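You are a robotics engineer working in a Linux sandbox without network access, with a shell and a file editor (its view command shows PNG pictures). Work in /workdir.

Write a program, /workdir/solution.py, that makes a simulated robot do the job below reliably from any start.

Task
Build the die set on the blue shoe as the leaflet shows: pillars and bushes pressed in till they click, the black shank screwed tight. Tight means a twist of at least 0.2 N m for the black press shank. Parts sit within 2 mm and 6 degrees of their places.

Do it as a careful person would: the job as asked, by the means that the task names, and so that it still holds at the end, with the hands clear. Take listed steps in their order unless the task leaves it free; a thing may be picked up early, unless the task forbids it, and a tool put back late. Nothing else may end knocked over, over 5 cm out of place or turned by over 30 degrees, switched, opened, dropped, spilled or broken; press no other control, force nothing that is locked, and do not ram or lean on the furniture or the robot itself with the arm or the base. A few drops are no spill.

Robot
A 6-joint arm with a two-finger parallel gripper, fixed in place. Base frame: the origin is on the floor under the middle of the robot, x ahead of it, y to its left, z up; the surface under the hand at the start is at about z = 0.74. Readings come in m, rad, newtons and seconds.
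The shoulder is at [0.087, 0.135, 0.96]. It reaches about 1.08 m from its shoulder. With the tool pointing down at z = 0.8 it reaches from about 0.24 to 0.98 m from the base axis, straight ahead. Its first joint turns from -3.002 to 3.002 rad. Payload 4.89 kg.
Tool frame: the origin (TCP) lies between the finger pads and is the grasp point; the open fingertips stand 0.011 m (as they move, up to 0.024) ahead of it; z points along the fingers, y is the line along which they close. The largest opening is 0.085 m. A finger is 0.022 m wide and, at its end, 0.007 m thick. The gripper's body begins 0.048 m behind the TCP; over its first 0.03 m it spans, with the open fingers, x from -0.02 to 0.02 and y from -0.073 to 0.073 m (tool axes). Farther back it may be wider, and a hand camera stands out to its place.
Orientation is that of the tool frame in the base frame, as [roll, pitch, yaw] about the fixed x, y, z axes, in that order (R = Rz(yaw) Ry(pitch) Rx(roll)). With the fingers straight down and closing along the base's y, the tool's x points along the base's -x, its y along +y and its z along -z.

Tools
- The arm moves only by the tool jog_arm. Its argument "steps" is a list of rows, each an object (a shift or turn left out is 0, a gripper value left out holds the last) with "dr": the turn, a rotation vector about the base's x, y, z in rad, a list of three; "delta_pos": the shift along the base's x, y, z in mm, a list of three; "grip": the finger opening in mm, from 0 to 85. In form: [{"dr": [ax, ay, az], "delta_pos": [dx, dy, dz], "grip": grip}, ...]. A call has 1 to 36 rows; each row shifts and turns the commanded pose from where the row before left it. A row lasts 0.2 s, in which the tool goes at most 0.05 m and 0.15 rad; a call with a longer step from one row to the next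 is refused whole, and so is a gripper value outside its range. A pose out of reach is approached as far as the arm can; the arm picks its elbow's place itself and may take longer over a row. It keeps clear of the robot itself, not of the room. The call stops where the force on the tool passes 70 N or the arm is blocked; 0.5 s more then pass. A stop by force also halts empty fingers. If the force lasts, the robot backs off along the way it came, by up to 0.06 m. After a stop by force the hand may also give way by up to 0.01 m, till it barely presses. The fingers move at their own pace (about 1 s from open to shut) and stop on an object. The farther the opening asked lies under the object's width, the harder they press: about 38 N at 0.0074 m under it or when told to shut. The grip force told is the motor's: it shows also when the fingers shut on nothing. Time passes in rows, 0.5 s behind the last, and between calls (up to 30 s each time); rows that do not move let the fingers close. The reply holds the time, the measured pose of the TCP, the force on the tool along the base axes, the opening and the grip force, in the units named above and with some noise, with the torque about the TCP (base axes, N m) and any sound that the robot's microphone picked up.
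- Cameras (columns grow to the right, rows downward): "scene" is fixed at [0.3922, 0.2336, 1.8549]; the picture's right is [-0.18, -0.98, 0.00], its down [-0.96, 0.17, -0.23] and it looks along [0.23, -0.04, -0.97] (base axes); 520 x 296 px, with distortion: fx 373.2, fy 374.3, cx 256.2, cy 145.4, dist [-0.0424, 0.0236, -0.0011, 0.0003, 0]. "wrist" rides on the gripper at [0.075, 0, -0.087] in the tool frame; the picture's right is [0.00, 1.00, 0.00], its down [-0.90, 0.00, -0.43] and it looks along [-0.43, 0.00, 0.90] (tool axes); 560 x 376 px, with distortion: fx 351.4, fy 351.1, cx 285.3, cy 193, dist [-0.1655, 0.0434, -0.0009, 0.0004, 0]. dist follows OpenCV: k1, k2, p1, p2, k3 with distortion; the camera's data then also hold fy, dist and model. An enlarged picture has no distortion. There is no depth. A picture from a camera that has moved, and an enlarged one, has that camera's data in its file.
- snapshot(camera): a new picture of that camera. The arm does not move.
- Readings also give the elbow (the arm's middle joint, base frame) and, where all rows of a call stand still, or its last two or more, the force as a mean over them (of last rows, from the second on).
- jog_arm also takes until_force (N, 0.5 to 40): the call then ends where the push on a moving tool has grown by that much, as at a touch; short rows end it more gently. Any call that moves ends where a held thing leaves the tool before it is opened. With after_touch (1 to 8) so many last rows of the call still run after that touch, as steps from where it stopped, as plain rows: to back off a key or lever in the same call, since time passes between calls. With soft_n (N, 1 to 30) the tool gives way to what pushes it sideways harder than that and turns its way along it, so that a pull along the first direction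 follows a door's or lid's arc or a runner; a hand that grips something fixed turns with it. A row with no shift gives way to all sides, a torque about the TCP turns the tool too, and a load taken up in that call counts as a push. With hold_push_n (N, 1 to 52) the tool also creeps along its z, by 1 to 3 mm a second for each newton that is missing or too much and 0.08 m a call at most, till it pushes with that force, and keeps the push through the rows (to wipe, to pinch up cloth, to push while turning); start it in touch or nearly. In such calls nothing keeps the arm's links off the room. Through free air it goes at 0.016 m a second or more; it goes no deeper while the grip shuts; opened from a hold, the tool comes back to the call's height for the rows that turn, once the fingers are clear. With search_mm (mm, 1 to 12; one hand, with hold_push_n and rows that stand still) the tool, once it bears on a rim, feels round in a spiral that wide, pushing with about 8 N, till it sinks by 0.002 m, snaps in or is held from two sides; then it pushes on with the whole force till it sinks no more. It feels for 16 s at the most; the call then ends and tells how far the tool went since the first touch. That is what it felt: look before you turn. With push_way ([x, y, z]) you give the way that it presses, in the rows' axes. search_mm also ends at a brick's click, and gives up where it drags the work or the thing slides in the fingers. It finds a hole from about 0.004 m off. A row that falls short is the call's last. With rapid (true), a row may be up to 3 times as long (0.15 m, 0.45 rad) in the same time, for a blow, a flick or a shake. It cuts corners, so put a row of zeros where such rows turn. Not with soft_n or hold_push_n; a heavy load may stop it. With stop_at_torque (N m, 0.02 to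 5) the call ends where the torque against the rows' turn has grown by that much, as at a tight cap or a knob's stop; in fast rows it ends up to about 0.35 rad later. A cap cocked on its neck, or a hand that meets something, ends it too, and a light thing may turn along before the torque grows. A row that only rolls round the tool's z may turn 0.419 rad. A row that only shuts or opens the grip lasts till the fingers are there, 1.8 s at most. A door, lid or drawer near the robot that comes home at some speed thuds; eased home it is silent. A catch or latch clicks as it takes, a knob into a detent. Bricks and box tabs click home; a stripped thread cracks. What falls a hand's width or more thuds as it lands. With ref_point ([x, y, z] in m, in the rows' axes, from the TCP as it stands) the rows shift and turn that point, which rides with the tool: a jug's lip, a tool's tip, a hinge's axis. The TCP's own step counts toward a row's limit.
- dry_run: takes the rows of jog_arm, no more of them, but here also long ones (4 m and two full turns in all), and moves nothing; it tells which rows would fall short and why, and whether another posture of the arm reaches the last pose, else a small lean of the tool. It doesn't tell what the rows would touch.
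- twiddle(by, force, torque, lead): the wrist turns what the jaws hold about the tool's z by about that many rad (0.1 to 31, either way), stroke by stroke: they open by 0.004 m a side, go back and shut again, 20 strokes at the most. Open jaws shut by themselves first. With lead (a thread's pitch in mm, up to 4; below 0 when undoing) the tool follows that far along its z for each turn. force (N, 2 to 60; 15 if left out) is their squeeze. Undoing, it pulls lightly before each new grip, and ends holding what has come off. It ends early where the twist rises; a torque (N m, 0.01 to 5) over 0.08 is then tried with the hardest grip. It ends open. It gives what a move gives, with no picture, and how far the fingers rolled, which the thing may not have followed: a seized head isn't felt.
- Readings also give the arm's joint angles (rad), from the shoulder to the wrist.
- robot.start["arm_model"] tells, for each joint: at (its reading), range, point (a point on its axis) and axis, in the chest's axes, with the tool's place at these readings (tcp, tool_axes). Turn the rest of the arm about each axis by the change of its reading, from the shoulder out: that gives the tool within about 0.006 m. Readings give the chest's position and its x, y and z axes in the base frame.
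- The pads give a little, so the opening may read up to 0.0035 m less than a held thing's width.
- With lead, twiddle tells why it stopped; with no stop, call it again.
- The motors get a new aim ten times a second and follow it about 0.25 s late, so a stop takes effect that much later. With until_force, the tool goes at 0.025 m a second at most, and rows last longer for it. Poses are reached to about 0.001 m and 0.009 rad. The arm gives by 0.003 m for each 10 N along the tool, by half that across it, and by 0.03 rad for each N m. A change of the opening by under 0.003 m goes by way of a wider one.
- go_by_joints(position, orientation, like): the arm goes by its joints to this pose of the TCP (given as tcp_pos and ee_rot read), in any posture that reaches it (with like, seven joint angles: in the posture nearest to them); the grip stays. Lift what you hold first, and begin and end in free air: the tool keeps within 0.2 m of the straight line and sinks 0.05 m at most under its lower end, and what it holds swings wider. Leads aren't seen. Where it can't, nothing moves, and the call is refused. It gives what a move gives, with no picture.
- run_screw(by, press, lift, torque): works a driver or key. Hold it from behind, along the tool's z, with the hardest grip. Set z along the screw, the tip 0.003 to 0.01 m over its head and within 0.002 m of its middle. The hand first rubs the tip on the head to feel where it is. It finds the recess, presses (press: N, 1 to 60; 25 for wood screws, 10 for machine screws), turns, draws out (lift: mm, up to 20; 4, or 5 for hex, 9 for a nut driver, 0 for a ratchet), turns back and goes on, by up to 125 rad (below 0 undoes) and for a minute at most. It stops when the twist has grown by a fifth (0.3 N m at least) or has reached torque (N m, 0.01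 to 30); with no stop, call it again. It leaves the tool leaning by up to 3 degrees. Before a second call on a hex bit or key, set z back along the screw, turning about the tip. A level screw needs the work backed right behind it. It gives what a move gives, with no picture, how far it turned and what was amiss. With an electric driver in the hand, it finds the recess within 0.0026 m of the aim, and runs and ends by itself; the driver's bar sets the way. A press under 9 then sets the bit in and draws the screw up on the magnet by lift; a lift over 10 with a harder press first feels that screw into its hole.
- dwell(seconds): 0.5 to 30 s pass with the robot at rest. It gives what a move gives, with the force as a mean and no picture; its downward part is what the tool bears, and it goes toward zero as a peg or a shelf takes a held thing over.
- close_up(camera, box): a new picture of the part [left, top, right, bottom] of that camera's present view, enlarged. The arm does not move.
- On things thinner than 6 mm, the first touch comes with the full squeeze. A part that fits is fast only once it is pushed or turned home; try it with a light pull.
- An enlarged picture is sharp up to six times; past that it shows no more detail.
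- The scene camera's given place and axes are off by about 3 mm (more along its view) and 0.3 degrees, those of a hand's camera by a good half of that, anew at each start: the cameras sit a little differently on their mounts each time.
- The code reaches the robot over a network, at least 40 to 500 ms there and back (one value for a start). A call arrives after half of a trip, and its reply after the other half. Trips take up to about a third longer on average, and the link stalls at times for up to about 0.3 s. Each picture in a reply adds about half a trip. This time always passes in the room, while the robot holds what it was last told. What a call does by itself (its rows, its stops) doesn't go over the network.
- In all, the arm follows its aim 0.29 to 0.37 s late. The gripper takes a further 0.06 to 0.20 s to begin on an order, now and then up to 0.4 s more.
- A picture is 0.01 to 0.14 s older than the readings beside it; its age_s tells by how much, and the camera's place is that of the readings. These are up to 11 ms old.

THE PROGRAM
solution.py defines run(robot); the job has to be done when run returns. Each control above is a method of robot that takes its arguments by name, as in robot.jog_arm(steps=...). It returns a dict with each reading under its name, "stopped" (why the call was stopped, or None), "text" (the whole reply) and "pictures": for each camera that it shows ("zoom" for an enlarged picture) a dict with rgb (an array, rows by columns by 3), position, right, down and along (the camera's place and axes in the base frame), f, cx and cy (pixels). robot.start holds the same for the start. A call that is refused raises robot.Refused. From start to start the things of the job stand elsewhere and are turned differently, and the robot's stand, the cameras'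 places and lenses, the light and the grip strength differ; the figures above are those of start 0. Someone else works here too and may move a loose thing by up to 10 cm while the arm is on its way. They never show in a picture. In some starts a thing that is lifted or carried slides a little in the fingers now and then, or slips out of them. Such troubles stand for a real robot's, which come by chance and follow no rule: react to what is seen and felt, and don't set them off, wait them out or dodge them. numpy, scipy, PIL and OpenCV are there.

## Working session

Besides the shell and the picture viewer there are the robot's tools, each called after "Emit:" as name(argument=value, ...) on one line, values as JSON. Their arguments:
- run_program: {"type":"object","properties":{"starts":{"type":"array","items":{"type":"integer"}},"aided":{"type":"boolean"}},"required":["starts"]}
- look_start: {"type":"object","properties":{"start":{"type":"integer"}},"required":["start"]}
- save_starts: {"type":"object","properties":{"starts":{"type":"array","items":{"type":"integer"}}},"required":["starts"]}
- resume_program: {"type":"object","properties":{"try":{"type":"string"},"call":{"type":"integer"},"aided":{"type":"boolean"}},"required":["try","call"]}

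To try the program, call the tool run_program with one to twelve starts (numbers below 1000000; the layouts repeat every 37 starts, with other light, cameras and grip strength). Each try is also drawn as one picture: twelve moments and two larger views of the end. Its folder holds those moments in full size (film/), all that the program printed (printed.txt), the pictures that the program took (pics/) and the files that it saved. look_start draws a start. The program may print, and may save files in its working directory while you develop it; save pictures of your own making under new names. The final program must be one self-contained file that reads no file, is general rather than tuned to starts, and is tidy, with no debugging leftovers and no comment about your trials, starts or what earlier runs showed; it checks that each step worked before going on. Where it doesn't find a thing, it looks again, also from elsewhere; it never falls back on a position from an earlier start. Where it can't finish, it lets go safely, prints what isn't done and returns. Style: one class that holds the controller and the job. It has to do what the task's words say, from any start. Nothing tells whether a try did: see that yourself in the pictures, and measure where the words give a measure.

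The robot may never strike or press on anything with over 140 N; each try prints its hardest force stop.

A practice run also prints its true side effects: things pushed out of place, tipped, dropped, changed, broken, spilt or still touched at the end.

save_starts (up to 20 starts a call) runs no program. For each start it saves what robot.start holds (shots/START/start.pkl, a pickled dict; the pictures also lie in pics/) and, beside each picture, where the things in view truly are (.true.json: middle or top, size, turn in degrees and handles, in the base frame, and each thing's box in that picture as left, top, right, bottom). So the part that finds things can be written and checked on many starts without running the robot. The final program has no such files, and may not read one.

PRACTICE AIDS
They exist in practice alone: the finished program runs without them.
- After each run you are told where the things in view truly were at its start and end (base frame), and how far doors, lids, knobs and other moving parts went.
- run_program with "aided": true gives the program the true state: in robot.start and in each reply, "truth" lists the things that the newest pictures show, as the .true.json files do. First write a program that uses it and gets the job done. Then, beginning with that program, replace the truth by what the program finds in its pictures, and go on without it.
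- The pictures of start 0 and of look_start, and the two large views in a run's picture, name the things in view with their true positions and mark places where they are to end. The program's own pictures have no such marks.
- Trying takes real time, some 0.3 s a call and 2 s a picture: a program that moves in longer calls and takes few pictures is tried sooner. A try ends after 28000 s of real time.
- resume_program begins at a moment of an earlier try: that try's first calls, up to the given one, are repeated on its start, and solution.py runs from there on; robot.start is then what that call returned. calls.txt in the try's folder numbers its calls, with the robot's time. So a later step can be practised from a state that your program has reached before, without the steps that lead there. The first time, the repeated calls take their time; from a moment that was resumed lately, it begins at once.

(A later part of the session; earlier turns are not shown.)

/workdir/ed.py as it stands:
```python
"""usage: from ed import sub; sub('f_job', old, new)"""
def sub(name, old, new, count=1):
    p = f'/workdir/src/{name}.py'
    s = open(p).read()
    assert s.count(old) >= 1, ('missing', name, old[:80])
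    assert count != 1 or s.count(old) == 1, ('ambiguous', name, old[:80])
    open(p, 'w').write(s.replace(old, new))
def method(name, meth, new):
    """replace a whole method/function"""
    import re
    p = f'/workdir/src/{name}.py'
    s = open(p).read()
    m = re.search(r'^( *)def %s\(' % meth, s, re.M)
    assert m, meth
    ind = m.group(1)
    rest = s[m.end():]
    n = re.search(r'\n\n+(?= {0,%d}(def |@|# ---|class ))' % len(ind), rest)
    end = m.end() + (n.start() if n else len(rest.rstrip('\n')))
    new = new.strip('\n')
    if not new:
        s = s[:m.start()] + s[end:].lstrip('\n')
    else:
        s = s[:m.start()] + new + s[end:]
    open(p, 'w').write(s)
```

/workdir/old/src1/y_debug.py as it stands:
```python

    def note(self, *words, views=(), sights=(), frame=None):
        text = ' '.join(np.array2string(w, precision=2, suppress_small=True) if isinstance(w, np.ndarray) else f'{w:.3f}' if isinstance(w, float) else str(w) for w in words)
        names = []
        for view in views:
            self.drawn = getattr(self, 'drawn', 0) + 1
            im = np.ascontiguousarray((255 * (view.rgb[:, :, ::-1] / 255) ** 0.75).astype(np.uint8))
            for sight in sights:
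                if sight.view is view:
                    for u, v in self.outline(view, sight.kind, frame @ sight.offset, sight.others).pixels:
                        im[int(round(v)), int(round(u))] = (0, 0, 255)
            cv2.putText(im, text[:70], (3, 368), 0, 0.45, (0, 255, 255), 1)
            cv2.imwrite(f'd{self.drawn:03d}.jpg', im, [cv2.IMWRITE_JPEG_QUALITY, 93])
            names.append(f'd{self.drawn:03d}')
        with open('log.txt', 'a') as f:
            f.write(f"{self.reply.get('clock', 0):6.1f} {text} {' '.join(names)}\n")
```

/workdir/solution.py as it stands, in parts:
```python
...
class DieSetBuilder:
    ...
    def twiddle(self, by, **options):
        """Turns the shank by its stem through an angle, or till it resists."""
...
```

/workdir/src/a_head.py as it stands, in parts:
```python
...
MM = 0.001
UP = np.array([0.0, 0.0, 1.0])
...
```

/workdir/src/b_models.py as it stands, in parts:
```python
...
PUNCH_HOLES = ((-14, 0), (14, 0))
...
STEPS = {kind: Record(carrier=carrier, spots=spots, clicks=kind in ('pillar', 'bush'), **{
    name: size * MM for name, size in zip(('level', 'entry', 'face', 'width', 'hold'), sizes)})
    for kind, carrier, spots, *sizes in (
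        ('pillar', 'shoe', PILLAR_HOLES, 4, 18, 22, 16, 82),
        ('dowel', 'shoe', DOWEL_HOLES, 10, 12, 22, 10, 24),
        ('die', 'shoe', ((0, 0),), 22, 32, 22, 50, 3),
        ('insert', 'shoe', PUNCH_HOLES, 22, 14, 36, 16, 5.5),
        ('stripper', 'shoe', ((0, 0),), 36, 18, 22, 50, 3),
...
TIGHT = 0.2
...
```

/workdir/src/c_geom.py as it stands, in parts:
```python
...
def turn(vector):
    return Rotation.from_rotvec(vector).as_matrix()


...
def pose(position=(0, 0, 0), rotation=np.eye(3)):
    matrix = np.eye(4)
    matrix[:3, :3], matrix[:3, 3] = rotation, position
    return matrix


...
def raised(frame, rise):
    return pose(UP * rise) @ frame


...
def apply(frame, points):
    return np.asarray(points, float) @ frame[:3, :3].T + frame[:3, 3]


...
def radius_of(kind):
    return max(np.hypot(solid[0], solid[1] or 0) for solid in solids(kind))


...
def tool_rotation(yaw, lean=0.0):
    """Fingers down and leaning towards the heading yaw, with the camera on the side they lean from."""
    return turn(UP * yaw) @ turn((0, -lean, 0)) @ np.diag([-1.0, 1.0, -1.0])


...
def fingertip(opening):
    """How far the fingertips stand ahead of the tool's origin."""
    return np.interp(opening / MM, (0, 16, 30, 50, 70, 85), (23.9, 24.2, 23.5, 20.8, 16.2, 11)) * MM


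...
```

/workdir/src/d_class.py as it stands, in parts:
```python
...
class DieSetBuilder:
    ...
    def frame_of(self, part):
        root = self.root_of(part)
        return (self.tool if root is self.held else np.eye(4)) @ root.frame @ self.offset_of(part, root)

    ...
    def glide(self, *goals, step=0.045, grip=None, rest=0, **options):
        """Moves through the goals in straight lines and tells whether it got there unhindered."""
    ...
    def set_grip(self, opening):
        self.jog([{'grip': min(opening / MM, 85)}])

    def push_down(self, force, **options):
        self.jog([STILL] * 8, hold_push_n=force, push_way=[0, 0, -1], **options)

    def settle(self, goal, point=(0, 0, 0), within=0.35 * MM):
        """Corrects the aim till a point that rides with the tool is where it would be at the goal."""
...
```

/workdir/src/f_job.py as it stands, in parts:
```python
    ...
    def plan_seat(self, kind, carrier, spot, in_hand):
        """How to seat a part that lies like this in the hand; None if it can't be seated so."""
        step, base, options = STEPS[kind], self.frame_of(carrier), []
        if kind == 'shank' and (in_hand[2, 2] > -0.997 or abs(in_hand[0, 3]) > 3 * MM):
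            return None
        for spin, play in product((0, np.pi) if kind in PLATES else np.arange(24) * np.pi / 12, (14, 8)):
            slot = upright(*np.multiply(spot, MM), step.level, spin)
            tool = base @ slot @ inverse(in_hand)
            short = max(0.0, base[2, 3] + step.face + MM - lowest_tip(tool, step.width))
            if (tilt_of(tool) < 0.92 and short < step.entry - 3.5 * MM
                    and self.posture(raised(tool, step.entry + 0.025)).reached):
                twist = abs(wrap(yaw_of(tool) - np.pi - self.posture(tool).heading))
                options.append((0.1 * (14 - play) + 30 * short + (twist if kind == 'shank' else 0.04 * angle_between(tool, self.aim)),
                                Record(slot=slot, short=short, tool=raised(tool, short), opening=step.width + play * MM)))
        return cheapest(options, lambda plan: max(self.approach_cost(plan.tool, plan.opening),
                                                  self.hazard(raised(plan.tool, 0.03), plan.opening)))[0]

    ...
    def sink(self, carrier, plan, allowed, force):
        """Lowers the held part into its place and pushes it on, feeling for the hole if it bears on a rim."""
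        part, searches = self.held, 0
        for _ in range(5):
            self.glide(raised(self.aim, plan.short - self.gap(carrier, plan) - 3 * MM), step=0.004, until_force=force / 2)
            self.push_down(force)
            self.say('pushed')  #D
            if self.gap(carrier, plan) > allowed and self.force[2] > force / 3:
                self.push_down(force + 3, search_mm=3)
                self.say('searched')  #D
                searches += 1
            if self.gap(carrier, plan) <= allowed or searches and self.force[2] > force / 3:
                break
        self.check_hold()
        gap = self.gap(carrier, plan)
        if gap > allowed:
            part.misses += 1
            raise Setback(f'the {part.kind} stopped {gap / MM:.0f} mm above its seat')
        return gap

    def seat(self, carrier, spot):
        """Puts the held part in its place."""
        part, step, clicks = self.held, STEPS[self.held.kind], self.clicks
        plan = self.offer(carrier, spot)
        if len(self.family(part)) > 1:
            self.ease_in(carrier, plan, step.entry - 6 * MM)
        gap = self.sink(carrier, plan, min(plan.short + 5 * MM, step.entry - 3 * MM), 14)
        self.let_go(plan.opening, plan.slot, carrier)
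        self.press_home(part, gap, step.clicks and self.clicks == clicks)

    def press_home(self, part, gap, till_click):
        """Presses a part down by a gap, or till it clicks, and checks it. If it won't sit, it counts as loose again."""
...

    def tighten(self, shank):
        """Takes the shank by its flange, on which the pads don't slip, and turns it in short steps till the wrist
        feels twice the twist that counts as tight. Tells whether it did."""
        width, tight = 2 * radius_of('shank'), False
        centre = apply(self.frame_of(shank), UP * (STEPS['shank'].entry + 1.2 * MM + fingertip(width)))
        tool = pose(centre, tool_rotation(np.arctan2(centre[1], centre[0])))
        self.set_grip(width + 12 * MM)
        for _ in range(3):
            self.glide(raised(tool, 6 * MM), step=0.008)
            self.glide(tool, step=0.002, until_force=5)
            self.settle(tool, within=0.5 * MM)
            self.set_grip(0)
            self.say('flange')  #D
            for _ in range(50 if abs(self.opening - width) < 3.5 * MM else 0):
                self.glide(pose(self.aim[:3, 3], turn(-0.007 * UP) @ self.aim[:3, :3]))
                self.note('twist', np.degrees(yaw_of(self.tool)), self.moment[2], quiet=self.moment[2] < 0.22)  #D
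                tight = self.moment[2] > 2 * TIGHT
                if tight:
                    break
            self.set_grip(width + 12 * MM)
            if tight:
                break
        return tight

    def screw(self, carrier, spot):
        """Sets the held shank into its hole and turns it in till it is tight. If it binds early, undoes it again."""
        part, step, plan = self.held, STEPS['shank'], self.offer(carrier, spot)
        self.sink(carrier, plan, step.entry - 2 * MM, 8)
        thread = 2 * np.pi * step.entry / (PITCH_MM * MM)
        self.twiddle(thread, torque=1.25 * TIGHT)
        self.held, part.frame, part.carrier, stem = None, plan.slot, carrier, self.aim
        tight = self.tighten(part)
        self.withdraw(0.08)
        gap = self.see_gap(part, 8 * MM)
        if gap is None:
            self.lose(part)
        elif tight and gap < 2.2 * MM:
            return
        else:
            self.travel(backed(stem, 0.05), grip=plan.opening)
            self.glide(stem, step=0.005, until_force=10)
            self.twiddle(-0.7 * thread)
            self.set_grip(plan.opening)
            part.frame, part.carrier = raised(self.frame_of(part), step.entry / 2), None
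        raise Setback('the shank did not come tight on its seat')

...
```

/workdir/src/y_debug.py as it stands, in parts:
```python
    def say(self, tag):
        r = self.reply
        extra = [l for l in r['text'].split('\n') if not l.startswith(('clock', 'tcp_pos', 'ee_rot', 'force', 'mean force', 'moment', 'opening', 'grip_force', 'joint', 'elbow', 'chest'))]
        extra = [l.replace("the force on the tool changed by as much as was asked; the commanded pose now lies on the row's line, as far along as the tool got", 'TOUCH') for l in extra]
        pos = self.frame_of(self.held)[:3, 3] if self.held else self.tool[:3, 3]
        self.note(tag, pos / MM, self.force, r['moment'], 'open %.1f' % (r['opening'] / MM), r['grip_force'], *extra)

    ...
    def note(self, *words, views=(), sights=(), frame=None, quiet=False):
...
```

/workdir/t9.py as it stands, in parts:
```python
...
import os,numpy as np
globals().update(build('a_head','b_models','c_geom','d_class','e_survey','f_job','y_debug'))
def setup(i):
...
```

```bash
cd /workdir && sed -i 's/|70 N|passed//' ev && sed -i "s/'joint', 'elbow', 'chest'))/'joint', 'elbow', 'chest', 'stops so'))/" src/y_debug.py; ./lg 016_start13 330 | sed -n '/ 3[45][0-9]\.[0-9] c/,/ 380.1/p' | cut -c1-330 | tail -7; grep -n " 35[0-9]\.[0-9] s\| 36[0-9]\.[0-9] s" runs/016_start13/calls.txt | cut -c1-100; echo; ./lg 016_start14 140 | sed -n '/ 38[0-9]\.[0-9] c/,/ 490\.[0-9] c/p' | head -24; echo;  ./lg 016_start15 140 | sed -n '/ 19[0-9]\.[0-9] c/,/ 22[0-9]\.[0-9] c/p' | head -14
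```

```text
 340.4 c52 measure insert [-0.2  0.1  0.  -0. ] 0.64 d032
 340.4 c52 ref [ 0.2 -0.4 -2. ] 0.64 0.66 hold [ 0.4 24.3  4.4] 
 347.0 c53 measure shoe [ 0.1 -0.2 -0.  -0.8] 0.77 d033
 357.3 c54 slot insert [687.   -2.4 762. ] short 9.44 
 357.3 c54 above [687.1  -2.8 779. ] [-0.5  0.4 -0.3] [0.02, 0.01, 0.03] open 16.1 25.90 
 360.4 c54 pushed [687.2  -3.1 770.5] [-1.3  2.1  7.5] [0.0, 0.0, 0.02] open 16.1 25.70 stops so far: 1, the hardest at 70 N stopped in row 4: the force on the tool passed its limit at 70 N (the readings are from after the stop); the commanded pose is now the measured one 
 380.1 c54 pressed -0.0 [687.3  -3.1 800. ] [-4.1  0.8 16.7] [-0.06, 0.17, -0.03] open 6.6 0.40 stops so far: 1, the hardest at 70 N 
213:213 350.2 s jog_arm
214:214 350.5 s close_up
215:215 351.0 s snapshot
216:216 352.9 s jog_arm
217:217 354.0 s jog_arm
218:218 355.1 s jog_arm
219:219 356.2 s jog_arm
220:220 357.3 s jog_arm
221:221 358.9 s jog_arm
222:222 360.4 s jog_arm
223:223 360.7 s close_up
224:224 361.9 s jog_arm
225:225 363.8 s jog_arm
226:226 365.3 s jog_arm
227:227 366.9 s jog_arm
228:228 368.2 s jog_arm
229:229 369.3 s jog_arm

 383.4 c39 pressed 0.1 [697.8 -84.4 800.1] [-4.1  1.5 16.7] [0.03, 0.18, 0.01] open 5.5 0.80 
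 386.8 c40 seated insert [-0.   0.4  0.8 -0.  -0.1 -0.2] 0.68 d031
 391.4 c40 measure insert [ 0.4 -0.3  0.  -0. ] 0.66 d032
 404.4 c40 gripped [ 845.5 -512.8  769.5] [0.2 0.3 0.2] [-0.04, 0.0, 0.0] open 15.5 43.00 
 404.4 c41 measure insert [ 0.4  0.1  0.  -0. ] 0.66 d033
 404.4 c41 ref [ 0.1 -0.3 -3.2] 0.66 0.70 hold [ 2.1 23.9 96. ] 
 407.1 c41 travel 3 31.15 
 419.5 c41 set down [ 640.5 -500.   739.9] [-0.1 -0.6  0.3] [0.0, -0.01, 0.0] open 15.5 42.70 stopped in row 6: TOUCH 
 424.4 c41 measure insert [ 0.3  0.1  0.  -0. ] 0.69 d034
 437.4 c42 gripped [ 640.7 -500.6  768.9] [-0.2 -0.1  0.1] [-0.01, -0.01, 0.0] open 15.8 42.70 
 437.4 c42 measure insert [ 0.  -0.7  0.  -0. ] 0.65 d035
 437.4 c42 ref [ 0.1 -0.2 -1.3] 0.65 0.66 hold [ 0.2 23.1 -0.2] 
 451.6 c42 set down [ 640.7 -499.6  740.3] [ 0.6 -0.1  0.6] [0.02, -0.02, -0.02] open 15.8 42.60 stopped in row 8: TOUCH 
 456.4 c43 measure insert [ 0.9  0.4  0.  -0. ] 0.69 d036
 469.4 c43 gripped [ 641.2 -499.8  769.9] [-0.2 -0.2 -0. ] [-0.01, 0.0, 0.01] open 15.5 43.00 
 469.4 c43 measure insert [ 0.3 -0.3  0.  -0. ] 0.60 d037
 469.4 c43 ref [ 0.3 -0.4 -1.9] 0.60 0.64 hold [ 0.2 24.6  1.1] 
 476.6 c44 measure shoe [ 0.1  0.  -0.   1.3] 0.67 d038
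 487.4 c44 slot insert [670.3 -76.5 762. ] short 9.09 
 487.4 c44 above [670.4 -76.9 779.2] [-0.1 -0.9  0.8] [-0.04, 0.04, 0.01] open 15.5 42.00 
 491.7 c44 pushed [670.3 -76.2 770. ] [-2.6  1.2 13.1] [0.06, 0.12, -0.07] open 15.5 42.40 
 509.0 c45 pressed -0.0 [670.4 -77.  800. ] [-4.1  1.6 16.7] [0.07, 0.16, -0.02] open 5.7 0.30 
 512.3 c45 seated insert [-0.   0.4  1.  -0.   0.  -0.2] 0.73 d039
 516.2 c45 measure stripper [ 0.2 -0.1 -0.  -5.7] 0.63 d040

 190.4 c31 gripped [729.3  90.3 798.1] [ 0.1 -0.2  0.1] [-0.01, 0.02, -0.01] open 10.1 19.90 
 190.4 c31 measure dowel [-0.2  0.2 -0.   0. ] 0.54 d018
 190.4 c31 ref [-0.2  0.6 23.2] 0.54 0.57 hold [ 0.  23.7 -2.2] 
 196.5 c31 measure shoe [-0.1 -0.2 -0.   0.7] 0.79 d019
 202.9 c31 slot dowel [696.1 -23.3 750. ] short 0.00 
 202.9 c31 above [696.  -23.3 764.5] [ 0.   0.5 -0.7] [0.02, 0.03, -0.01] open 10.1 19.80 
 207.1 c31 pushed [697.2 -23.9 745.9] [-2.2  0.3  8.1] [0.03, 0.11, 0.02] open 10.1 19.50 
 207.1 c32 hold dowel [0. 0. 0.] 0.00 0.00 d020
 214.2 c32 seated dowel [-0.1  0.1 -0.5 -0.   0.2 -0.7] 0.76 d021
 214.2 c32 SETBACK the dowel does not sit in its place 
 217.9 c32 seated dowel [-0.4 -0.2 -0.4  0.  -0.1 -0.6] 0.74 d022
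 230.8 c32 pressed -0.1 [696.8 -23.6 817.8] [-1.7 -0.1 16.3] [0.01, 0.11, -0.02] open 0.0 9.50 
 233.9 c32 seated dowel [-0.2  0.  -0.6  0.  -0.6 -0. ] 0.59 d023
 237.5 c33 measure dowel [ 0.3  0.6 -0.   0. ] 0.63 d024
```

```bash
cd /workdir && python3 - <<'E'
from ed import sub, method
sub('b_models',"('insert', 'shoe', PUNCH_HOLES, 22, 14, 36, 16, 5.5)","('insert', 'shoe', PUNCH_HOLES, 22, 14, 36, 16, 6.5)")
sub('f_job',"short < step.entry - 3.5 * MM","short < step.entry - 3 * MM")
sub('f_job',"gap = self.sink(carrier, plan, min(plan.short + 5 * MM, step.entry - 3 * MM), 14)","gap = self.sink(carrier, plan, min(plan.short + 5 * MM, step.entry - 3 * MM), 14 if step.clicks else 9)")
sub('f_job',"self.press_home(part, gap, step.clicks and self.clicks == clicks)","self.press_home(part, max(gap, 0.0), step.clicks and self.clicks == clicks)")
sub('f_job',"self.push_down(force + 3, search_mm=3)","self.push_down(force + 4, search_mm=3)")
method('f_job','tighten','''
    def tighten(self, shank):
        """Takes the shank by its flange, where the pads have the most leverage, and turns it on in short steps.
        Gives the twist that the wrist felt."""
        width, twist = 2 * radius_of('shank'), 0.0
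        centre = apply(self.frame_of(shank), UP * (STEPS['shank'].entry + 1.2 * MM + fingertip(width)))
        tool = pose(centre, tool_rotation(np.arctan2(centre[1], centre[0])))
        self.set_grip(width + 12 * MM)
        for _ in range(3):
            self.glide(raised(tool, 6 * MM), step=0.008)
            self.glide(tool, step=0.002, until_force=5)
            self.settle(tool, within=0.5 * MM)
            self.set_grip(0)
            self.say('flange')  #D
            felt = [0.0] * 8
            while len(felt) < 60 and twist < 1.4 * TIGHT and abs(self.opening - width) < 3.5 * MM:
                self.glide(pose(self.aim[:3, 3], turn(-0.007 * UP) @ self.aim[:3, :3]))
                felt.append(self.moment[2])
                # A single reading is noisy, so it counts for less than a lasting twist.
                twist = max(twist, np.mean(felt[-8:]), felt[-1] - 0.6 * TIGHT)
            self.note('twist', twist, len(felt) - 8, np.array(felt[-6:]) * 100)  #D
            self.set_grip(width + 12 * MM)
            if twist >= 1.4 * TIGHT:
                break
        return twist
''')
sub('f_job',"tight = self.tighten(part)","twist = self.tighten(part)")
sub('f_job',"elif tight and gap < 2.2 * MM:","elif twist > 1.1 * TIGHT and gap < 2.2 * MM:")
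E
./mk; sed -i "s/awk '\/ twist \/{t=t\" \"\$5; next} /awk '/; s/ END{print \"twist\" t}//" ev; cat ev
```

```text
1801 solution.py
#!/bin/bash
# notable events of a run
for d in runs/$1*; do echo == $d; ./lg ${d#runs/} ${2:-150} | awk '/ grasp /{if($5==g)next; g=$5} {print}' | grep -E "SETBACK|examine|grasp|rocked|searched|set down|dragged|SLID|pop| twist |travel|MISSING \[.+\]|hindered|expect|lost" | grep -v "expect spring 0.[345]\|expect shoe 0.00 0\|twiddled.*wrist" | awk '/ grasp /{if($5+0<1.2 || $4==k){k=$4; next}; k=$4} {print}'; done
```

Emit:
run_program(starts=[9,10,11,12,16,17,18,19])

```text
start 9: the program ran to its end; ended at 1351 s after 773 calls; force stops 0; side effects: none; picture: runs/017_start9/film.png
truly, at the start (base frame, m): blue die shoe middle [0.666, 0.105, 0.751], turned -9.0 degrees; steel dowel middle [0.704, 0.34, 0.772], turned -108.0 degrees; steel dowel middle [0.69, 0.298, 0.772], turned -108.0 degrees; black die plate middle [0.865, 0.223, 0.747], turned -116.0 degrees; brass stripper plate middle [0.524, 0.487, 0.746], turned -76.0 degrees; aluminium top shoe middle [0.667, -0.146, 0.749], turned -105.0 degrees; round die insert middle [0.737, -0.028, 0.747], turned 135.0 degrees; green die spring middle [0.819, 0.499, 0.765], turned 28.0 degrees; headed punch middle [0.896, 0.033, 0.765], turned -37.0 degrees; round die insert middle [0.848, -0.049, 0.747], turned -106.0 degrees; green die spring middle [0.646, 0.53, 0.765], turned -83.0 degrees; guide pillar middle [0.733, 0.427, 0.806], turned -108.0 degrees; guide pillar middle [0.718, 0.383, 0.806], turned -108.0 degrees; bronze guide bush middle [0.607, -0.024, 0.753], turned -172.0 degrees; bronze guide bush middle [0.502, -0.242, 0.753], turned -173.0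 degrees; black press shank middle [0.793, -0.031, 0.766], turned -163.0 degrees
truly, at the end (base frame, m): blue die shoe middle [0.666, 0.105, 0.751], turned -9.0 degrees; brass stripper plate middle [0.665, 0.105, 0.782], turned 171.0 degrees; aluminium top shoe middle [0.666, 0.105, 0.821], turned -9.0 degrees; green die spring middle [0.6, 0.115, 0.787], turned 34.0 degrees; guide pillar middle [0.601, 0.116, 0.8], turned -102.0 degrees; guide pillar middle [0.731, 0.095, 0.8], turned -102.0 degrees; bronze guide bush middle [0.601, 0.116, 0.827], turned -76.0 degrees; bronze guide bush middle [0.731, 0.095, 0.827], turned -77.0 degrees; black press shank middle [0.666, 0.105, 0.847], turned 159.0 degrees; drilled beech block middle [0.711, 0.362, 0.754], turned -108.0 degrees; short beech block middle [0.767, -0.145, 0.754], turned -90.0 degrees
Setback: the insert has slipped out of the fingers.
Setback: the shank has slipped out of the fingers.
The die set is built.

start 10: the program ran to its end; ended at 1063 s after 590 calls; force stops 0; side effects: none; picture: runs/017_start10/film.png
truly, at the start (base frame, m): blue die shoe middle [0.659, 0.036, 0.751], turned 112.0 degrees; steel dowel middle [0.845, 0.21, 0.772], turned -122.0 degrees; steel dowel middle [0.821, 0.173, 0.772], turned -122.0 degrees; black die plate middle [0.683, 0.47, 0.747], turned -20.0 degrees; brass stripper plate middle [0.55, 0.253, 0.746], turned 100.0 degrees; aluminium top shoe middle [0.667, -0.179, 0.749], turned -14.0 degrees; round die insert middle [0.614, -0.274, 0.747], turned -29.0 degrees; green die spring middle [0.707, 0.35, 0.765], turned -47.0 degrees; headed punch middle [0.93, 0.031, 0.765], turned 1.0 degrees; round die insert middle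 [0.764, -0.37, 0.747], turned -115.0 degrees; green die spring middle [0.689, 0.286, 0.765], turned -97.0 degrees; headed punch middle [0.812, -0.545, 0.765], turned -25.0 degrees; guide pillar middle [0.894, 0.288, 0.806], turned -122.0 degrees; guide pillar middle [0.869, 0.249, 0.806], turned -122.0 degrees; bronze guide bush middle [0.759, -0.513, 0.753], turned -99.0 degrees; bronze guide bush middle [0.952, -0.225, 0.753], turned 5.0 degrees
truly, at the end (base frame, m): blue die shoe middle [0.659, 0.036, 0.751], turned 112.0 degrees; steel dowel middle [0.633, 0.063, 0.772], turned -121.0 degrees; black die plate middle [0.659, 0.037, 0.769], turned -68.0 degrees; brass stripper plate middle [0.659, 0.037, 0.782], turned 112.0 degrees; aluminium top shoe middle [0.659, 0.037, 0.821], turned -69.0 degrees; green die spring middle [0.634, 0.098, 0.787], turned -40.0 degrees; green die spring middle [0.683, -0.025, 0.787], turned -91.0 degrees; guide pillar middle [0.635, 0.098, 0.8], turned -116.0 degrees; guide pillar middle [0.684, -0.025, 0.8], turned -119.0 degrees; bronze guide bush middle [0.683, -0.025, 0.827], turned -122.0 degrees; bronze guide bush middle [0.635, 0.098, 0.827], turned -73.0 degrees; black press shank middle [0.659, 0.036, 0.847], turned 96.0 degrees; short beech block middle [0.817, -0.245, 0.754], turned -90.0 degrees
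The die set is built.

start 11: the program ran to its end; ended at 1060 s after 731 calls; force stops 0; side effects: none; picture: runs/017_start11/film.png
truly, at the start (base frame, m): blue die shoe middle [0.676, -0.055, 0.751], turned -58.0 degrees; steel dowel middle [0.732, 0.135, 0.772], turned -94.0 degrees; steel dowel middle [0.73, 0.091, 0.772], turned -94.0 degrees; black die plate middle [0.869, -0.064, 0.747], turned 117.0 degrees; brass stripper plate middle [0.851, 0.171, 0.746], turned 89.0 degrees; aluminium top shoe middle [0.637, -0.243, 0.749], turned -3.0 degrees; round die insert middle [0.501, -0.456, 0.747], turned 31.0 degrees; green die spring middle [0.95, 0.138, 0.765], turned 24.0 degrees; headed punch middle [0.824, -0.328, 0.765], turned 156.0 degrees; round die insert middle [0.746, -0.569, 0.747], turned -124.0 degrees; green die spring middle [0.628, 0.175, 0.765], turned -97.0 degrees; headed punch middle [0.855, -0.168, 0.765], turned 76.0 degrees; guide pillar middle [0.738, 0.227, 0.806], turned -94.0 degrees; guide pillar middle [0.735, 0.181, 0.806], turned -94.0 degrees; bronze guide bush middle [0.667, -0.372, 0.753], turned 7.0 degrees; bronze guide bush middle [0.704, -0.424, 0.753], turned 36.0 degrees
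truly, at the end (base frame, m): blue die shoe middle [0.676, -0.055, 0.751], turned -58.0 degrees; black die plate middle [0.676, -0.055, 0.769], turned 122.0 degrees; brass stripper plate middle [0.676, -0.056, 0.782], turned 122.0 degrees; aluminium top shoe middle [0.676, -0.055, 0.821], turned -58.0 degrees; green die spring middle [0.641, 0.0, 0.787], turned 29.0 degrees; green die spring middle [0.711, -0.111, 0.787], turned -93.0 degrees; guide pillar middle [0.641, 0.001, 0.8], turned -110.0 degrees; guide pillar middle [0.711, -0.111, 0.8], turned -91.0 degrees; bronze guide bush middle [0.71, -0.112, 0.827], turned 9.0 degrees; bronze guide bush middle [0.641, 0.001, 0.827], turned -38.0 degrees; black press shank middle [0.676, -0.055, 0.847], turned 155.0 degrees; drilled beech block middle [0.734, 0.159, 0.754], turned -94.0 degrees
Setback: the insert has been moved.
Setback: the insert is not where it was seen.
Setback: the insert cannot be seated as it lies in the fingers.
Setback: the spring does not sit in its place.
Setback: the spring has slipped out of the fingers.
The die set is built.

start 12: the program ran to its end; ended at 1044 s after 686 calls; force stops 0; side effects: none; picture: runs/017_start12/film.png
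truly, at the start (base frame, m): blue die shoe middle [0.832, -0.054, 0.751], turned 26.0 degrees; steel dowel middle [0.929, 0.145, 0.772], turned -81.0 degrees; steel dowel middle [0.936, 0.101, 0.772], turned -81.0 degrees; black die plate middle [0.588, 0.065, 0.747], turned -173.0 degrees; brass stripper plate middle [0.695, 0.396, 0.746], turned -141.0 degrees; aluminium top shoe middle [0.617, -0.232, 0.749], turned -133.0 degrees; round die insert middle [0.891, -0.188, 0.747], turned -175.0 degrees; green die spring middle [0.738, 0.064, 0.765], turned 123.0 degrees; headed punch middle [0.96, -0.458, 0.765], turned 14.0 degrees; round die insert middle [0.885, -0.545, 0.747], turned 160.0 degrees; green die spring middle [0.64, 0.284, 0.765], turned 104.0 degrees; headed punch middle [0.937, -0.166, 0.765], turned 86.0 degrees; guide pillar middle [0.915, 0.236, 0.806], turned -81.0 degrees; guide pillar middle [0.922, 0.19, 0.806], turned -81.0 degrees; bronze guide bush middle [0.69, -0.054, 0.753], turned -51.0 degrees; bronze guide bush middle [0.814, -0.506, 0.753], turned -84.0 degrees
truly, at the end (base frame, m): blue die shoe middle [0.832, -0.054, 0.751], turned 26.0 degrees; black die plate middle [0.832, -0.055, 0.769], turned -154.0 degrees; brass stripper plate middle [0.833, -0.054, 0.782], turned -154.0 degrees; aluminium top shoe middle [0.833, -0.054, 0.821], turned -154.0 degrees; green die spring middle [0.773, -0.083, 0.787], turned 100.0 degrees; guide pillar middle [0.892, -0.025, 0.8], turned -85.0 degrees; guide pillar middle [0.773, -0.083, 0.8], turned -86.0 degrees; bronze guide bush middle [0.773, -0.083, 0.827], turned -87.0 degrees; bronze guide bush middle [0.892, -0.025, 0.827], turned -103.0 degrees; black press shank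 middle [0.833, -0.054, 0.847], turned 2.0 degrees
The die set is built.

start 16: the program ran to its end; ended at 1024 s after 608 calls; force stops 0; side effects: none; picture: runs/017_start16/film.png
truly, at the start (base frame, m): blue die shoe middle [0.684, 0.045, 0.751], turned 35.0 degrees; black die plate middle [0.654, 0.194, 0.747], turned 6.0 degrees; brass stripper plate middle [0.897, 0.09, 0.746], turned 87.0 degrees; aluminium top shoe middle [0.659, -0.155, 0.749], turned 24.0 degrees; round die insert middle [0.563, -0.276, 0.747], turned -81.0 degrees; green die spring middle [0.789, 0.402, 0.765], turned -172.0 degrees; round die insert middle [0.743, -0.362, 0.747], turned 167.0 degrees; green die spring middle [0.938, 0.48, 0.765], turned 12.0 degrees; guide pillar middle [0.899, 0.343, 0.806], turned -89.0 degrees; guide pillar middle [0.899, 0.297, 0.806], turned -89.0 degrees; bronze guide bush middle [0.769, -0.321, 0.753], turned 173.0 degrees; bronze guide bush middle [0.619, -0.426, 0.753], turned -94.0 degrees; black press shank middle [0.888, -0.18, 0.766], turned 96.0 degrees
truly, at the end (base frame, m): blue die shoe middle [0.685, 0.045, 0.751], turned 35.0 degrees; black die plate middle [0.685, 0.046, 0.769], turned 36.0 degrees; brass stripper plate middle [0.684, 0.045, 0.782], turned 36.0 degrees; aluminium top shoe middle [0.684, 0.045, 0.821], turned 35.0 degrees; green die spring middle [0.631, 0.007, 0.787], turned -166.0 degrees; guide pillar middle [0.738, 0.083, 0.8], turned -54.0 degrees; guide pillar middle [0.631, 0.007, 0.8], turned -84.0 degrees; bronze guide bush middle [0.738, 0.083, 0.827], turned -137.0 degrees; bronze guide bush middle [0.63, 0.007, 0.827], turned -89.0 degrees; black press shank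 middle [0.684, 0.045, 0.847], turned 98.0 degrees
The die set is built.

start 17: the program ran to its end; ended at 1262 s after 723 calls; force stops 0; side effects: none; picture: runs/017_start17/film.png
truly, at the start (base frame, m): blue die shoe middle [0.733, 0.041, 0.751], turned -82.0 degrees; steel dowel middle [0.881, 0.233, 0.772], turned -73.0 degrees; black die plate middle [0.9, 0.076, 0.747], turned -11.0 degrees; brass stripper plate middle [0.568, 0.096, 0.746], turned 112.0 degrees; aluminium top shoe middle [0.641, -0.146, 0.749], turned -163.0 degrees; round die insert middle [0.562, -0.226, 0.747], turned 74.0 degrees; green die spring middle [0.628, 0.232, 0.765], turned 112.0 degrees; headed punch middle [0.886, -0.095, 0.765], turned -9.0 degrees; round die insert middle [0.647, -0.315, 0.747], turned -51.0 degrees; green die spring middle [0.784, 0.512, 0.765], turned -35.0 degrees; headed punch middle [0.899, -0.06, 0.765], turned 119.0 degrees; guide pillar middle [0.84, 0.363, 0.806], turned -73.0 degrees; guide pillar middle [0.854, 0.319, 0.806], turned -73.0 degrees; bronze guide bush middle [0.516, -0.24, 0.753], turned 145.0 degrees; bronze guide bush middle [0.922, -0.184, 0.753], turned 33.0 degrees; black press shank middle [0.834, -0.432, 0.766], turned -101.0 degrees
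truly, at the end (base frame, m): blue die shoe middle [0.733, 0.041, 0.751], turned -82.0 degrees; steel dowel middle [0.715, 0.072, 0.772], turned -68.0 degrees; black die plate middle [0.733, 0.04, 0.769], turned -82.0 degrees; brass stripper plate middle [0.733, 0.04, 0.782], turned 97.0 degrees; aluminium top shoe middle [0.733, 0.041, 0.821], turned -83.0 degrees; green die spring middle [0.742, -0.025, 0.787], turned 121.0 degrees; green die spring middle [0.725, 0.106, 0.787], turned -27.0 degrees; guide pillar middle [0.724, 0.106, 0.8], turned -65.0 degrees; guide pillar middle [0.742, -0.025, 0.8], turned -50.0 degrees; bronze guide bush middle [0.742, -0.025, 0.827], turned -114.0 degrees; bronze guide bush middle [0.725, 0.106, 0.827], turned 100.0 degrees; black press shank middle [0.733, 0.041, 0.847], turned 120.0 degrees; short beech block middle [0.817, -0.195, 0.754], turned -90.0 degrees
Setback: the bush has been moved.
Setback: the bush is not where it was seen.
The die set is built.

start 18: the program ran to its end; ended at 1344 s after 755 calls; force stops 0; side effects: none; picture: runs/017_start18/film.png
truly, at the start (base frame, m): blue die shoe middle [0.817, 0.037, 0.751], turned -124.0 degrees; steel dowel middle [0.78, 0.288, 0.772], turned -66.0 degrees; steel dowel middle [0.798, 0.248, 0.772], turned -66.0 degrees; black die plate middle [0.531, 0.245, 0.747], turned 167.0 degrees; brass stripper plate middle [0.941, 0.296, 0.746], turned 99.0 degrees; aluminium top shoe middle [0.643, -0.064, 0.749], turned -81.0 degrees; round die insert middle [0.576, -0.188, 0.747], turned -69.0 degrees; green die spring middle [0.819, 0.471, 0.765], turned -70.0 degrees; headed punch middle [0.797, -0.421, 0.765], turned -103.0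 degrees; round die insert middle [0.869, -0.333, 0.747], turned 138.0 degrees; green die spring middle [0.545, 0.104, 0.765], turned -49.0 degrees; headed punch middle [0.749, -0.37, 0.765], turned -87.0 degrees; guide pillar middle [0.742, 0.372, 0.806], turned -66.0 degrees; guide pillar middle [0.761, 0.33, 0.806], turned -66.0 degrees; bronze guide bush middle [0.975, -0.392, 0.753], turned 118.0 degrees; bronze guide bush middle [0.728, -0.329, 0.753], turned 178.0 degrees
truly, at the end (base frame, m): blue die shoe middle [0.818, 0.037, 0.751], turned -124.0 degrees; black die plate middle [0.818, 0.038, 0.769], turned -124.0 degrees; brass stripper plate middle [0.818, 0.038, 0.782], turned 56.0 degrees; aluminium top shoe middle [0.818, 0.037, 0.821], turned -125.0 degrees; green die spring middle [0.781, -0.017, 0.787], turned -53.0 degrees; guide pillar middle [0.855, 0.092, 0.8], turned -71.0 degrees; guide pillar middle [0.78, -0.017, 0.8], turned -71.0 degrees; bronze guide bush middle [0.855, 0.092, 0.827], turned 56.0 degrees; bronze guide bush middle [0.78, -0.017, 0.827], turned 112.0 degrees; black press shank middle [0.818, 0.037, 0.847], turned -151.0 degrees; drilled beech block middle [0.77, 0.31, 0.754], turned -66.0 degrees
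Setback: the shank has slipped out of the fingers.
The die set is built.

start 19: the program ran to its end; ended at 869 s after 608 calls; force stops 0; side effects: none; picture: runs/017_start19/film.png
truly, at the start (base frame, m): blue die shoe middle [0.651, -0.024, 0.751], turned 59.0 degrees; steel dowel middle [0.937, 0.046, 0.772], turned -82.0 degrees; steel dowel middle [0.943, 0.002, 0.772], turned -82.0 degrees; black die plate middle [0.725, 0.182, 0.747], turned 71.0 degrees; brass stripper plate middle [0.598, 0.247, 0.746], turned 37.0 degrees; aluminium top shoe middle [0.738, -0.29, 0.749], turned -91.0 degrees; round die insert middle [0.726, -0.58, 0.747], turned -158.0 degrees; green die spring middle [0.801, 0.06, 0.765], turned -121.0 degrees; headed punch middle [0.88, -0.361, 0.765], turned 107.0 degrees; round die insert middle [0.902, -0.183, 0.747], turned -79.0 degrees; green die spring middle [0.568, 0.336, 0.765], turned -133.0 degrees; headed punch middle [0.922, -0.53, 0.765], turned 73.0 degrees; guide pillar middle [0.924, 0.137, 0.806], turned -82.0 degrees; guide pillar middle [0.931, 0.091, 0.806], turned -82.0 degrees; bronze guide bush middle [0.733, -0.464, 0.753], turned -116.0 degrees; bronze guide bush middle [0.528, -0.399, 0.753], turned 102.0 degrees
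truly, at the end (base frame, m): blue die shoe middle [0.651, -0.024, 0.751], turned 59.0 degrees; black die plate middle [0.651, -0.024, 0.769], turned 59.0 degrees; brass stripper plate middle [0.65, -0.024, 0.782], turned 59.0 degrees; aluminium top shoe middle [0.651, -0.024, 0.821], turned -122.0 degrees; green die spring middle [0.616, -0.081, 0.787], turned -134.0 degrees; guide pillar middle [0.617, -0.081, 0.8], turned -84.0 degrees; guide pillar middle [0.685, 0.032, 0.8], turned -84.0 degrees; bronze guide bush middle [0.686, 0.032, 0.827], turned -149.0 degrees; bronze guide bush middle [0.616, -0.08, 0.827], turned 26.0 degrees; black press shank middle [0.651, -0.024, 0.847], turned 128.0 degrees; short beech block middle [0.817, -0.295, 0.754], turned -90.0 degrees
The die set is built.
```

```bash
cd /workdir; rm -rf old/src4; cp -r src old/src4; ./ev 017 130
```

```text
== runs/017_start10
  80.5 c24 MISSING ['block'] 
 268.6 c35 grasp die 2.14 [  -1.6   21.7 -100. ] 64.00 
 276.0 c37 travel 1 11.99 
1054.5 c65 twist 0.29 16 [39. 17. 37. 16. 36. 38.] 
== runs/017_start11
 252.9 c36 expect insert 0.01 243 d030
 252.9 c36 SETBACK the insert has been moved 
 258.4 c37 SETBACK the insert is not where it was seen 
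 263.7 c38 examine insert [ 500.9 -455. ] rest 0.01 [ 502.4 -440.1  748. ] 90.00 
 263.7 c40 examine insert [ 500.9 -455. ] lean 0.01 [ 502.4 -440.1  748. ] 90.00 
 327.1 c48 SLID insert [ 0.  -4.1  4.3] 0.13 0.65 d036
 327.1 c48 SETBACK the insert cannot be seated as it lies in the fingers 
 335.8 c48 set down [800.3 -19.6 740.5] [0.1 0.1 0.9] [0.0, 0.01, 0.01] open 16.0 39.50 stopped in row 7: TOUCH 
 539.2 c60 SLID spring [ -0.7  -0.4 -53.1] 0.35 0.53 d058
 569.2 c61 SETBACK the spring does not sit in its place 
 587.7 c66 SETBACK the spring has slipped out of the fingers 
 753.9 c73 SLID top [0.5 5.4 5.7] 0.15 0.66 d079
1053.1 c82 twist 0.29 13 [27. 20. 31. 32. 33. 32.] 
== runs/017_start12
 343.5 c40 set down [ 699.4 -479.5  739.8] [-0.3 -0.3 -0.1] [0.02, 0.04, 0.01] open 15.6 42.00 stopped in row 8: TOUCH 
 734.2 c58 grasp punch 1.53 [  7.   24.1 500. ] 27.00 
 773.6 c61 searched [848.6 -46.6 793.9] [-0.1  0.2  6.9] [-0.02, -0.01, 0.01] open 12.4 41.90 the tool went since the first touch:
 936.2 c64 twiddled [833.3 -53.7 822.6] [ 1.   0.4 -0.8] [0.04, -0.05, 0.04] open 24.9 41.40 heard: pop fingers rolled: 7.069 stro
 966.3 c64 twist 0.30 10 [17. 36. 37. 36. 24. 39.] 
== runs/017_start16
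  77.4 c25 MISSING ['spring'] 
 104.8 c28 examine spring [938.  481.1] rest 0.42 [938.8 480.5 764. ] 0.00 d007 d008
 104.8 c32 examine spring [938.  481.1] lean 0.54 [938.7 480.  765.5] 1.32 d009 d010
 208.7 c40 SLID dowel [ -0.6   0.5 -11.2] 0.57 0.73 d021
1015.1 c74 twist 0.28 4 [ 0.  0. 18. 13. 16. 40.] 
== runs/017_start17
 416.5 c43 searched [731.7  54.2 769.1] [-2.7  0.8  8.7] [-0.01, 0.01, 0.03] open 16.0 43.30 the tool went since the first touch: 
 622.5 c52 expect bush 0.01 462 d052
 622.5 c52 SETBACK the bush has been moved 
 629.1 c53 SETBACK the bush is not where it was seen 
 635.8 c54 examine bush [ 515.7 -240.5] rest 0.03 [ 527.7 -226.5  753.5] 78.00 
 635.8 c61 examine bush [ 515.7 -240.5] lean 0.03 [ 527.7 -226.5  753.5] 78.00 
1145.4 c81 twiddled [732.1  41.  822.5] [ 0.2 -0.4 -0.8] [-0.27, -0.09, 0.08] open 24.7 43.30 heard: pop fingers rolled: 7.086 str
1177.3 c81 twist 0.40 6 [ 9.  6. 18. 30. 38. 52.] 
== runs/017_start18
 453.6 c41 grasp stripper 100.00 None None 
 474.5 c42 dragged [884.8 229.5 777.1] [ 3.8  2.9 12.9] [0.23, -0.09, -0.05] open 21.9 2.20 
 480.6 c43 examine stripper [885.1 239.3] rest 0.72 [888.2 243.  746. ] 0.00 d037 d038
 711.7 c56 SLID bush [-1.3  2.2  9.3] 0.36 0.70 d059
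 724.7 c56 SLID bush [-0.1 -1.3 30.3] 0.16 0.66 d060
 973.4 c65 hindered [819.4 -79.5 889.3] [0.  0.7 0. ] [-0.03, 0.01, 0.01] open 0.0 16.40 stopped in row 8: the held thing left the
 973.4 c65 SETBACK the shank has slipped out of the fingers 
 977.9 c67 examine shank [819.3 -79.4] rest 0.20 [843.8 -64.6 758.8] 104.50 
 977.9 c76 examine shank [819.3 -79.4] lean 0.25 [831.1 -89.4 764.2] 76.00 
1032.5 c81 MISSING ['shank'] 
1049.2 c88 examine shank [848.9 -68.9] rest 0.60 [849.7 -68.5 758.8] 104.50 d077 d078
1049.2 c93 grasp shank 15.40 [   -5.3    22.  -1600. ] 39.00 
1077.4 c96 SLID shank [ -0.5   2.3 -23.4] 0.21 0.67 d081
1082.7 c96 set down [ 703.8 -130.3  741.7] [-0.5  0.   0.1] [-0.02, 0.01, 0.0] open 24.3 20.00 stopped in row 7: TOUCH 
1128.3 c100 SLID shank [-0.5  0.9 65.1] 0.41 0.58 d085
1316.6 c100 twist 0.19 52 [23. 15. 30. 25. 23.  9.] 
1334.6 c100 twist 0.32 8 [21. 37. 24. 36. 37. 42.] 
== runs/017_start19
 111.6 c26 SLID pillar [-0.4 -2.3  3.1] 0.56 0.72 d010
 639.9 c57 rocked [643.6 -36.9 862.1] [-1.3  0.1  4.3] [0.01, 0.02, 0.03] open 1.2 0.30 
 642.2 c57 rocked [644.2 -36.2 853.8] [-0.6  2.2  3.5] [-0.01, -0.01, -0.03] open 3.1 0.00 
 647.1 c58 grasp punch 1.55 [  -7.    24.1 -500. ] 27.00 
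 862.3 c63 twist 0.28 15 [29. 29. 30. 28. 30. 33.] 
== runs/017_start9
 407.5 c40 hindered [672.3  99.3 882.5] [ 0.  -0.1  0.7] [-0.05, -0.01, 0.0] open 0.1 31.20 heard: thud stopped in row 9: the held
 407.5 c40 SETBACK the insert has slipped out of the fingers 
 414.4 c42 examine insert [672.2  99.3] rest 0.14 [691.5 119.5 784. ] 90.00 
 414.4 c44 examine insert [672.2  99.3] lean 0.19 [651.8 109.  771.2] 21.33 
 461.4 c49 MISSING ['insert'] 
 475.1 c52 examine insert [676.7  99.2] rest 0.13 [656.2 106.3 784. ] 90.00 
 475.1 c55 examine insert [676.7  99.2] lean 0.19 [653.9 106.3 773.1] 33.05 
 484.5 c56 examine insert [738.9 160.9] rest 0.37 [740.9 158.6 748. ] 90.00 d033 d034
 484.5 c57 examine insert [738.9 160.9] lean 0.46 [740.5 158.4 749.8] 90.43 d035 d036
 484.5 c64 grasp insert 9.32 [ -3.3  21.7 700. ] 30.00 
 522.8 c68 set down [801.2 239.8 744.8] [ 0.4 -0.5  0.3] [0.01, 0.0, -0.03] open 15.6 39.10 stopped in row 8: TOUCH 
 545.2 c70 SLID insert [-0.1  2.7  0.3] 0.15 0.53 d042
 671.0 c76 searched [732.   94.2 761.8] [0.6 0.7 3.2] [0.0, 0.01, 0.03] open 30.9 38.90 the tool went since the first touch: [0.00
 671.0 c76 SLID spring [ 0.7 -1.2 17.5] 0.33 0.60 d053
1096.9 c95 SLID punch [ -0.4   0.4 -61.9] 0.47 0.74 d088
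1125.8 c95 rocked [679.1 102.9 861.8] [-1.5  0.   5.7] [0.01, 0.02, -0.03] open 2.3 0.10 
1128.3 c95 rocked [679.  102.7 854.4] [-0.1  0.   0.1] [0.0, 0.01, 0.01] open 2.3 0.10 
1151.7 c96 SETBACK the shank has slipped out of the fingers 
1157.2 c98 examine shank [793.5 -32.9] rest 0.46 [784.7 -31.9 765.5] 28.00 d092 d093
1157.2 c108 examine shank [793.5 -32.9] lean 0.56 [785.  -32.  765.1] 26.00 d094 d095
1157.2 c109 grasp shank 1.27 [ 2.1 23.1  0. ] 39.00 
1343.2 c112 twist 0.29 11 [34. 32. 25. 35. 39. 29.] 
```

```bash
cd /workdir && grep -n twiddle runs/017_start12/calls.txt runs/017_start17/calls.txt | cut -c1-80; ./lg 017_start11 150 | sed -n '/ 52[0-9]\.[0-9] c/,/ 600\.[0-9] c/p' | head -24; ./lg 017_start12 120 | sed -n '/ 936.2/,$p' | grep -v measure; cat > exp1.py <<'E'
import numpy as np
from scipy.spatial.transform import Rotation
def run(robot):
    def heard(r): return ''.join(l for l in r['text'].split('\n') if 'heard' in l)
    def turns():
        t = robot.snapshot(camera='wrist')['truth']
        return '(' + ','.join('%s%s' % (x['name'].split()[-2][0], x['yaw']) for x in t if x['name'] in ('black press shank', 'aluminium top shoe', 'blue die shoe')) + ')'
    def sweep(tag, step, n, lim):
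        out=[turns()]
        for k in range(n):
            r = robot.jog_arm(steps=[{'dr': [0, 0, step]}])
            out.append('%.0f' % (100*r['moment'][2]) + heard(r))
            if abs(r['moment'][2]) > lim: break
        print(tag, r['opening'], r['grip_force'], ' '.join(out), turns())
    r = robot.twiddle(by=20, force=20, lead=1.25)
    print(r['fingers rolled'], r['stopped'], heard(r), r['opening'], r['tcp_pos'])
    robot.jog_arm(steps=[{'grip': 56}])
    r=robot.jog_arm(steps=[{'delta_pos':[0,0,(852.9-1000*r['tcp_pos'][2])/4]}]*4); print(r['tcp_pos'], r['force'])
    robot.jog_arm(steps=[{'grip': 0}])
    sweep('flange fwd', -0.007, 50, 0.39)
    robot.jog_arm(steps=[{'grip': 56}]); robot.jog_arm(steps=[{'grip': 0}])
    sweep('flange back', 0.003, 30, 0.7)
    robot.jog_arm(steps=[{'grip': 56}])
    robot.jog_arm(steps=[{'delta_pos':[0,0,30]}]*3+[{'delta_pos':[-30,-30,20]}]*5)
E
cp exp1.py solution.py
```

```text
runs/017_start12/calls.txt:613:613 888.8 s twiddle
runs/017_start12/calls.txt:614:614 936.2 s twiddle
runs/017_start12/calls.txt:615:615 949.3 s twiddle
runs/017_start17/calls.txt:655:655 1098.4 s twiddle
runs/017_start17/calls.txt:656:656 1145.4 s twiddle
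runs/017_start17/calls.txt:657:657 1158.6 s twiddle
 525.2 c60 slot spring [640.6   0.5 762. ] short 0.00 
 525.2 c60 above [638.8   0.  859.1] [-1.1  0.7 -2. ] [0.0, 0.03, 0.02] open 31.3 40.20 
 528.6 c60 pushed [640.3  -0.1 847.6] [ 1.9 -0.2  1.4] [0.01, -0.11, 0.03] open 31.0 39.50 
 533.5 c60 pushed [640.5   0.3 807.8] [4.2 2.7 0.8] [0.02, -0.01, -0.01] open 31.0 40.00 
 539.2 c60 pushed [640.6   0.5 763.4] [3.  2.9 7.2] [0.0, 0.04, 0.0] open 31.0 39.80 
 539.2 c60 SLID spring [ -0.7  -0.4 -53.1] 0.35 0.53 d058
 554.5 c60 pressed 1.7 [641.3   0.3 835.6] [-3.4  1.3 16.3] [0.0, 0.2, 0.02] open 23.0 1.80 
 566.7 c61 pressed 1.8 [640.5   1.1 835.7] [-8.4  2.5 37.5] [-0.09, 0.5, 0.01] open 23.5 6.90 
 569.2 c61 seated spring [-0.1 -0.4  0.1 -0.  -1.7 -2.8] 0.66 d059
 569.2 c61 SETBACK the spring does not sit in its place 
 571.0 c63 grasp spring 0.85 [ 0.  23.2  0. ] 46.00 
 574.6 c63 measure spring [-0.1 -0.3 -0.   0. ] 0.60 d060
 574.6 c65 grasp spring 0.85 [ 0.  23.2  0. ] 46.00 
 584.1 c65 gripped [641.    0.3 813.6] [-0.  -0.4  0.2] [0.03, 0.01, 0.0] open 31.4 39.70 
 584.1 c66 measure spring [ 0.8 -0.4  0.  -0. ] 0.44 d061
 584.1 c66 ref [ -0.6  -1.6 -53.3] 0.44 0.55 hold [ 0.2 23.2 -2.1] 
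 587.7 c66 SETBACK the spring has slipped out of the fingers 
 590.2 c66 seated spring [-0.8 -0.8  1.4 -0.  -0.5 -2.1] 0.72 d062
 601.5 c66 pressed 1.8 [641.7   1.  835.7] [-3.1  1.4 16.4] [-0.08, 0.25, -0.04] open 22.8 0.90 
 613.7 c66 pressed 1.7 [641.6   1.7 835.6] [-5.9  2.5 37.2] [-0.17, 0.48, 0.0] open 23.7 5.80 
 616.6 c66 seated spring [ 0.3 -0.3  0.5 -0.  -1.5 -3.5] 0.66 d063
 618.2 c67 measure shoe [ 0.  -0.1  0.  -2.4] 0.66 d064
 627.9 c67 pressed 0.1 [ 711.8 -111.8  880.1] [-3.   1.6 16.5] [0.01, 0.19, 0.02] open 6.0 0.50 
 630.6 c67 seated pillar [-0.3 -0.4 -0.   0.   2.1  1.1] 0.70 d065
 936.2 c64 twiddled [833.3 -53.7 822.6] [ 1.   0.4 -0.8] [0.04, -0.05, 0.04] open 24.9 41.40 heard: pop fingers rolled: 
 949.3 c64 twiddled [833.  -53.7 822.7] [-0.2  0.1  0.1] [0.01, 0.02, -0.02] open 37.9 0.00 fingers rolled: 0.0 strokes:
 956.5 c64 flange [832.6 -54.  852.9] [-0.1 -0.   0. ] [0.19, -0.1, 0.01] open 43.2 40.90 
 966.3 c64 twist 0.30 10 [17. 36. 37. 36. 24. 39.] 
 970.7 c64 seated shank [ 0.4 -0.3 -0.4 -0.  -3.5 -0.8] 0.67 d073
 983.2 c64 pressed -0.6 [892.4 -25.6 863.6] [-3.2  0.5 16.2] [0.03, 0.1, 0.01] open 18.8 0.10 
 986.0 c64 seated bush [ 0.4 -0.2  0.2  0.   0.7  0.1] 0.75 d075
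1001.9 c65 pressed -0.3 [772.  -83.  863.9] [-4.   1.3 16.4] [0.05, 0.1, -0.02] open 19.3 0.70 
1004.7 c65 seated bush [ 0.4  0.4  0.1 -0.   0.8 -0.4] 0.72 d077
1021.0 c66 pressed 0.2 [891.6 -26.2 880.2] [-2.8  0.4 16. ] [0.12, 0.08, -0.01] open 5.7 0.30 
1023.7 c66 seated pillar [ 0.3  0.1  0.6  0.   2.1 -0.5] 0.69 d079
1038.3 c66 pressed 0.1 [772.8 -81.9 880.1] [-3.8  1.2 16.3] [-0.02, 0.1, 0.04] open 5.7 0.10 
1041.0 c66 seated pillar [ 0.3 -0.1  0.8  0.   2.5  0.3] 0.70 d081
```

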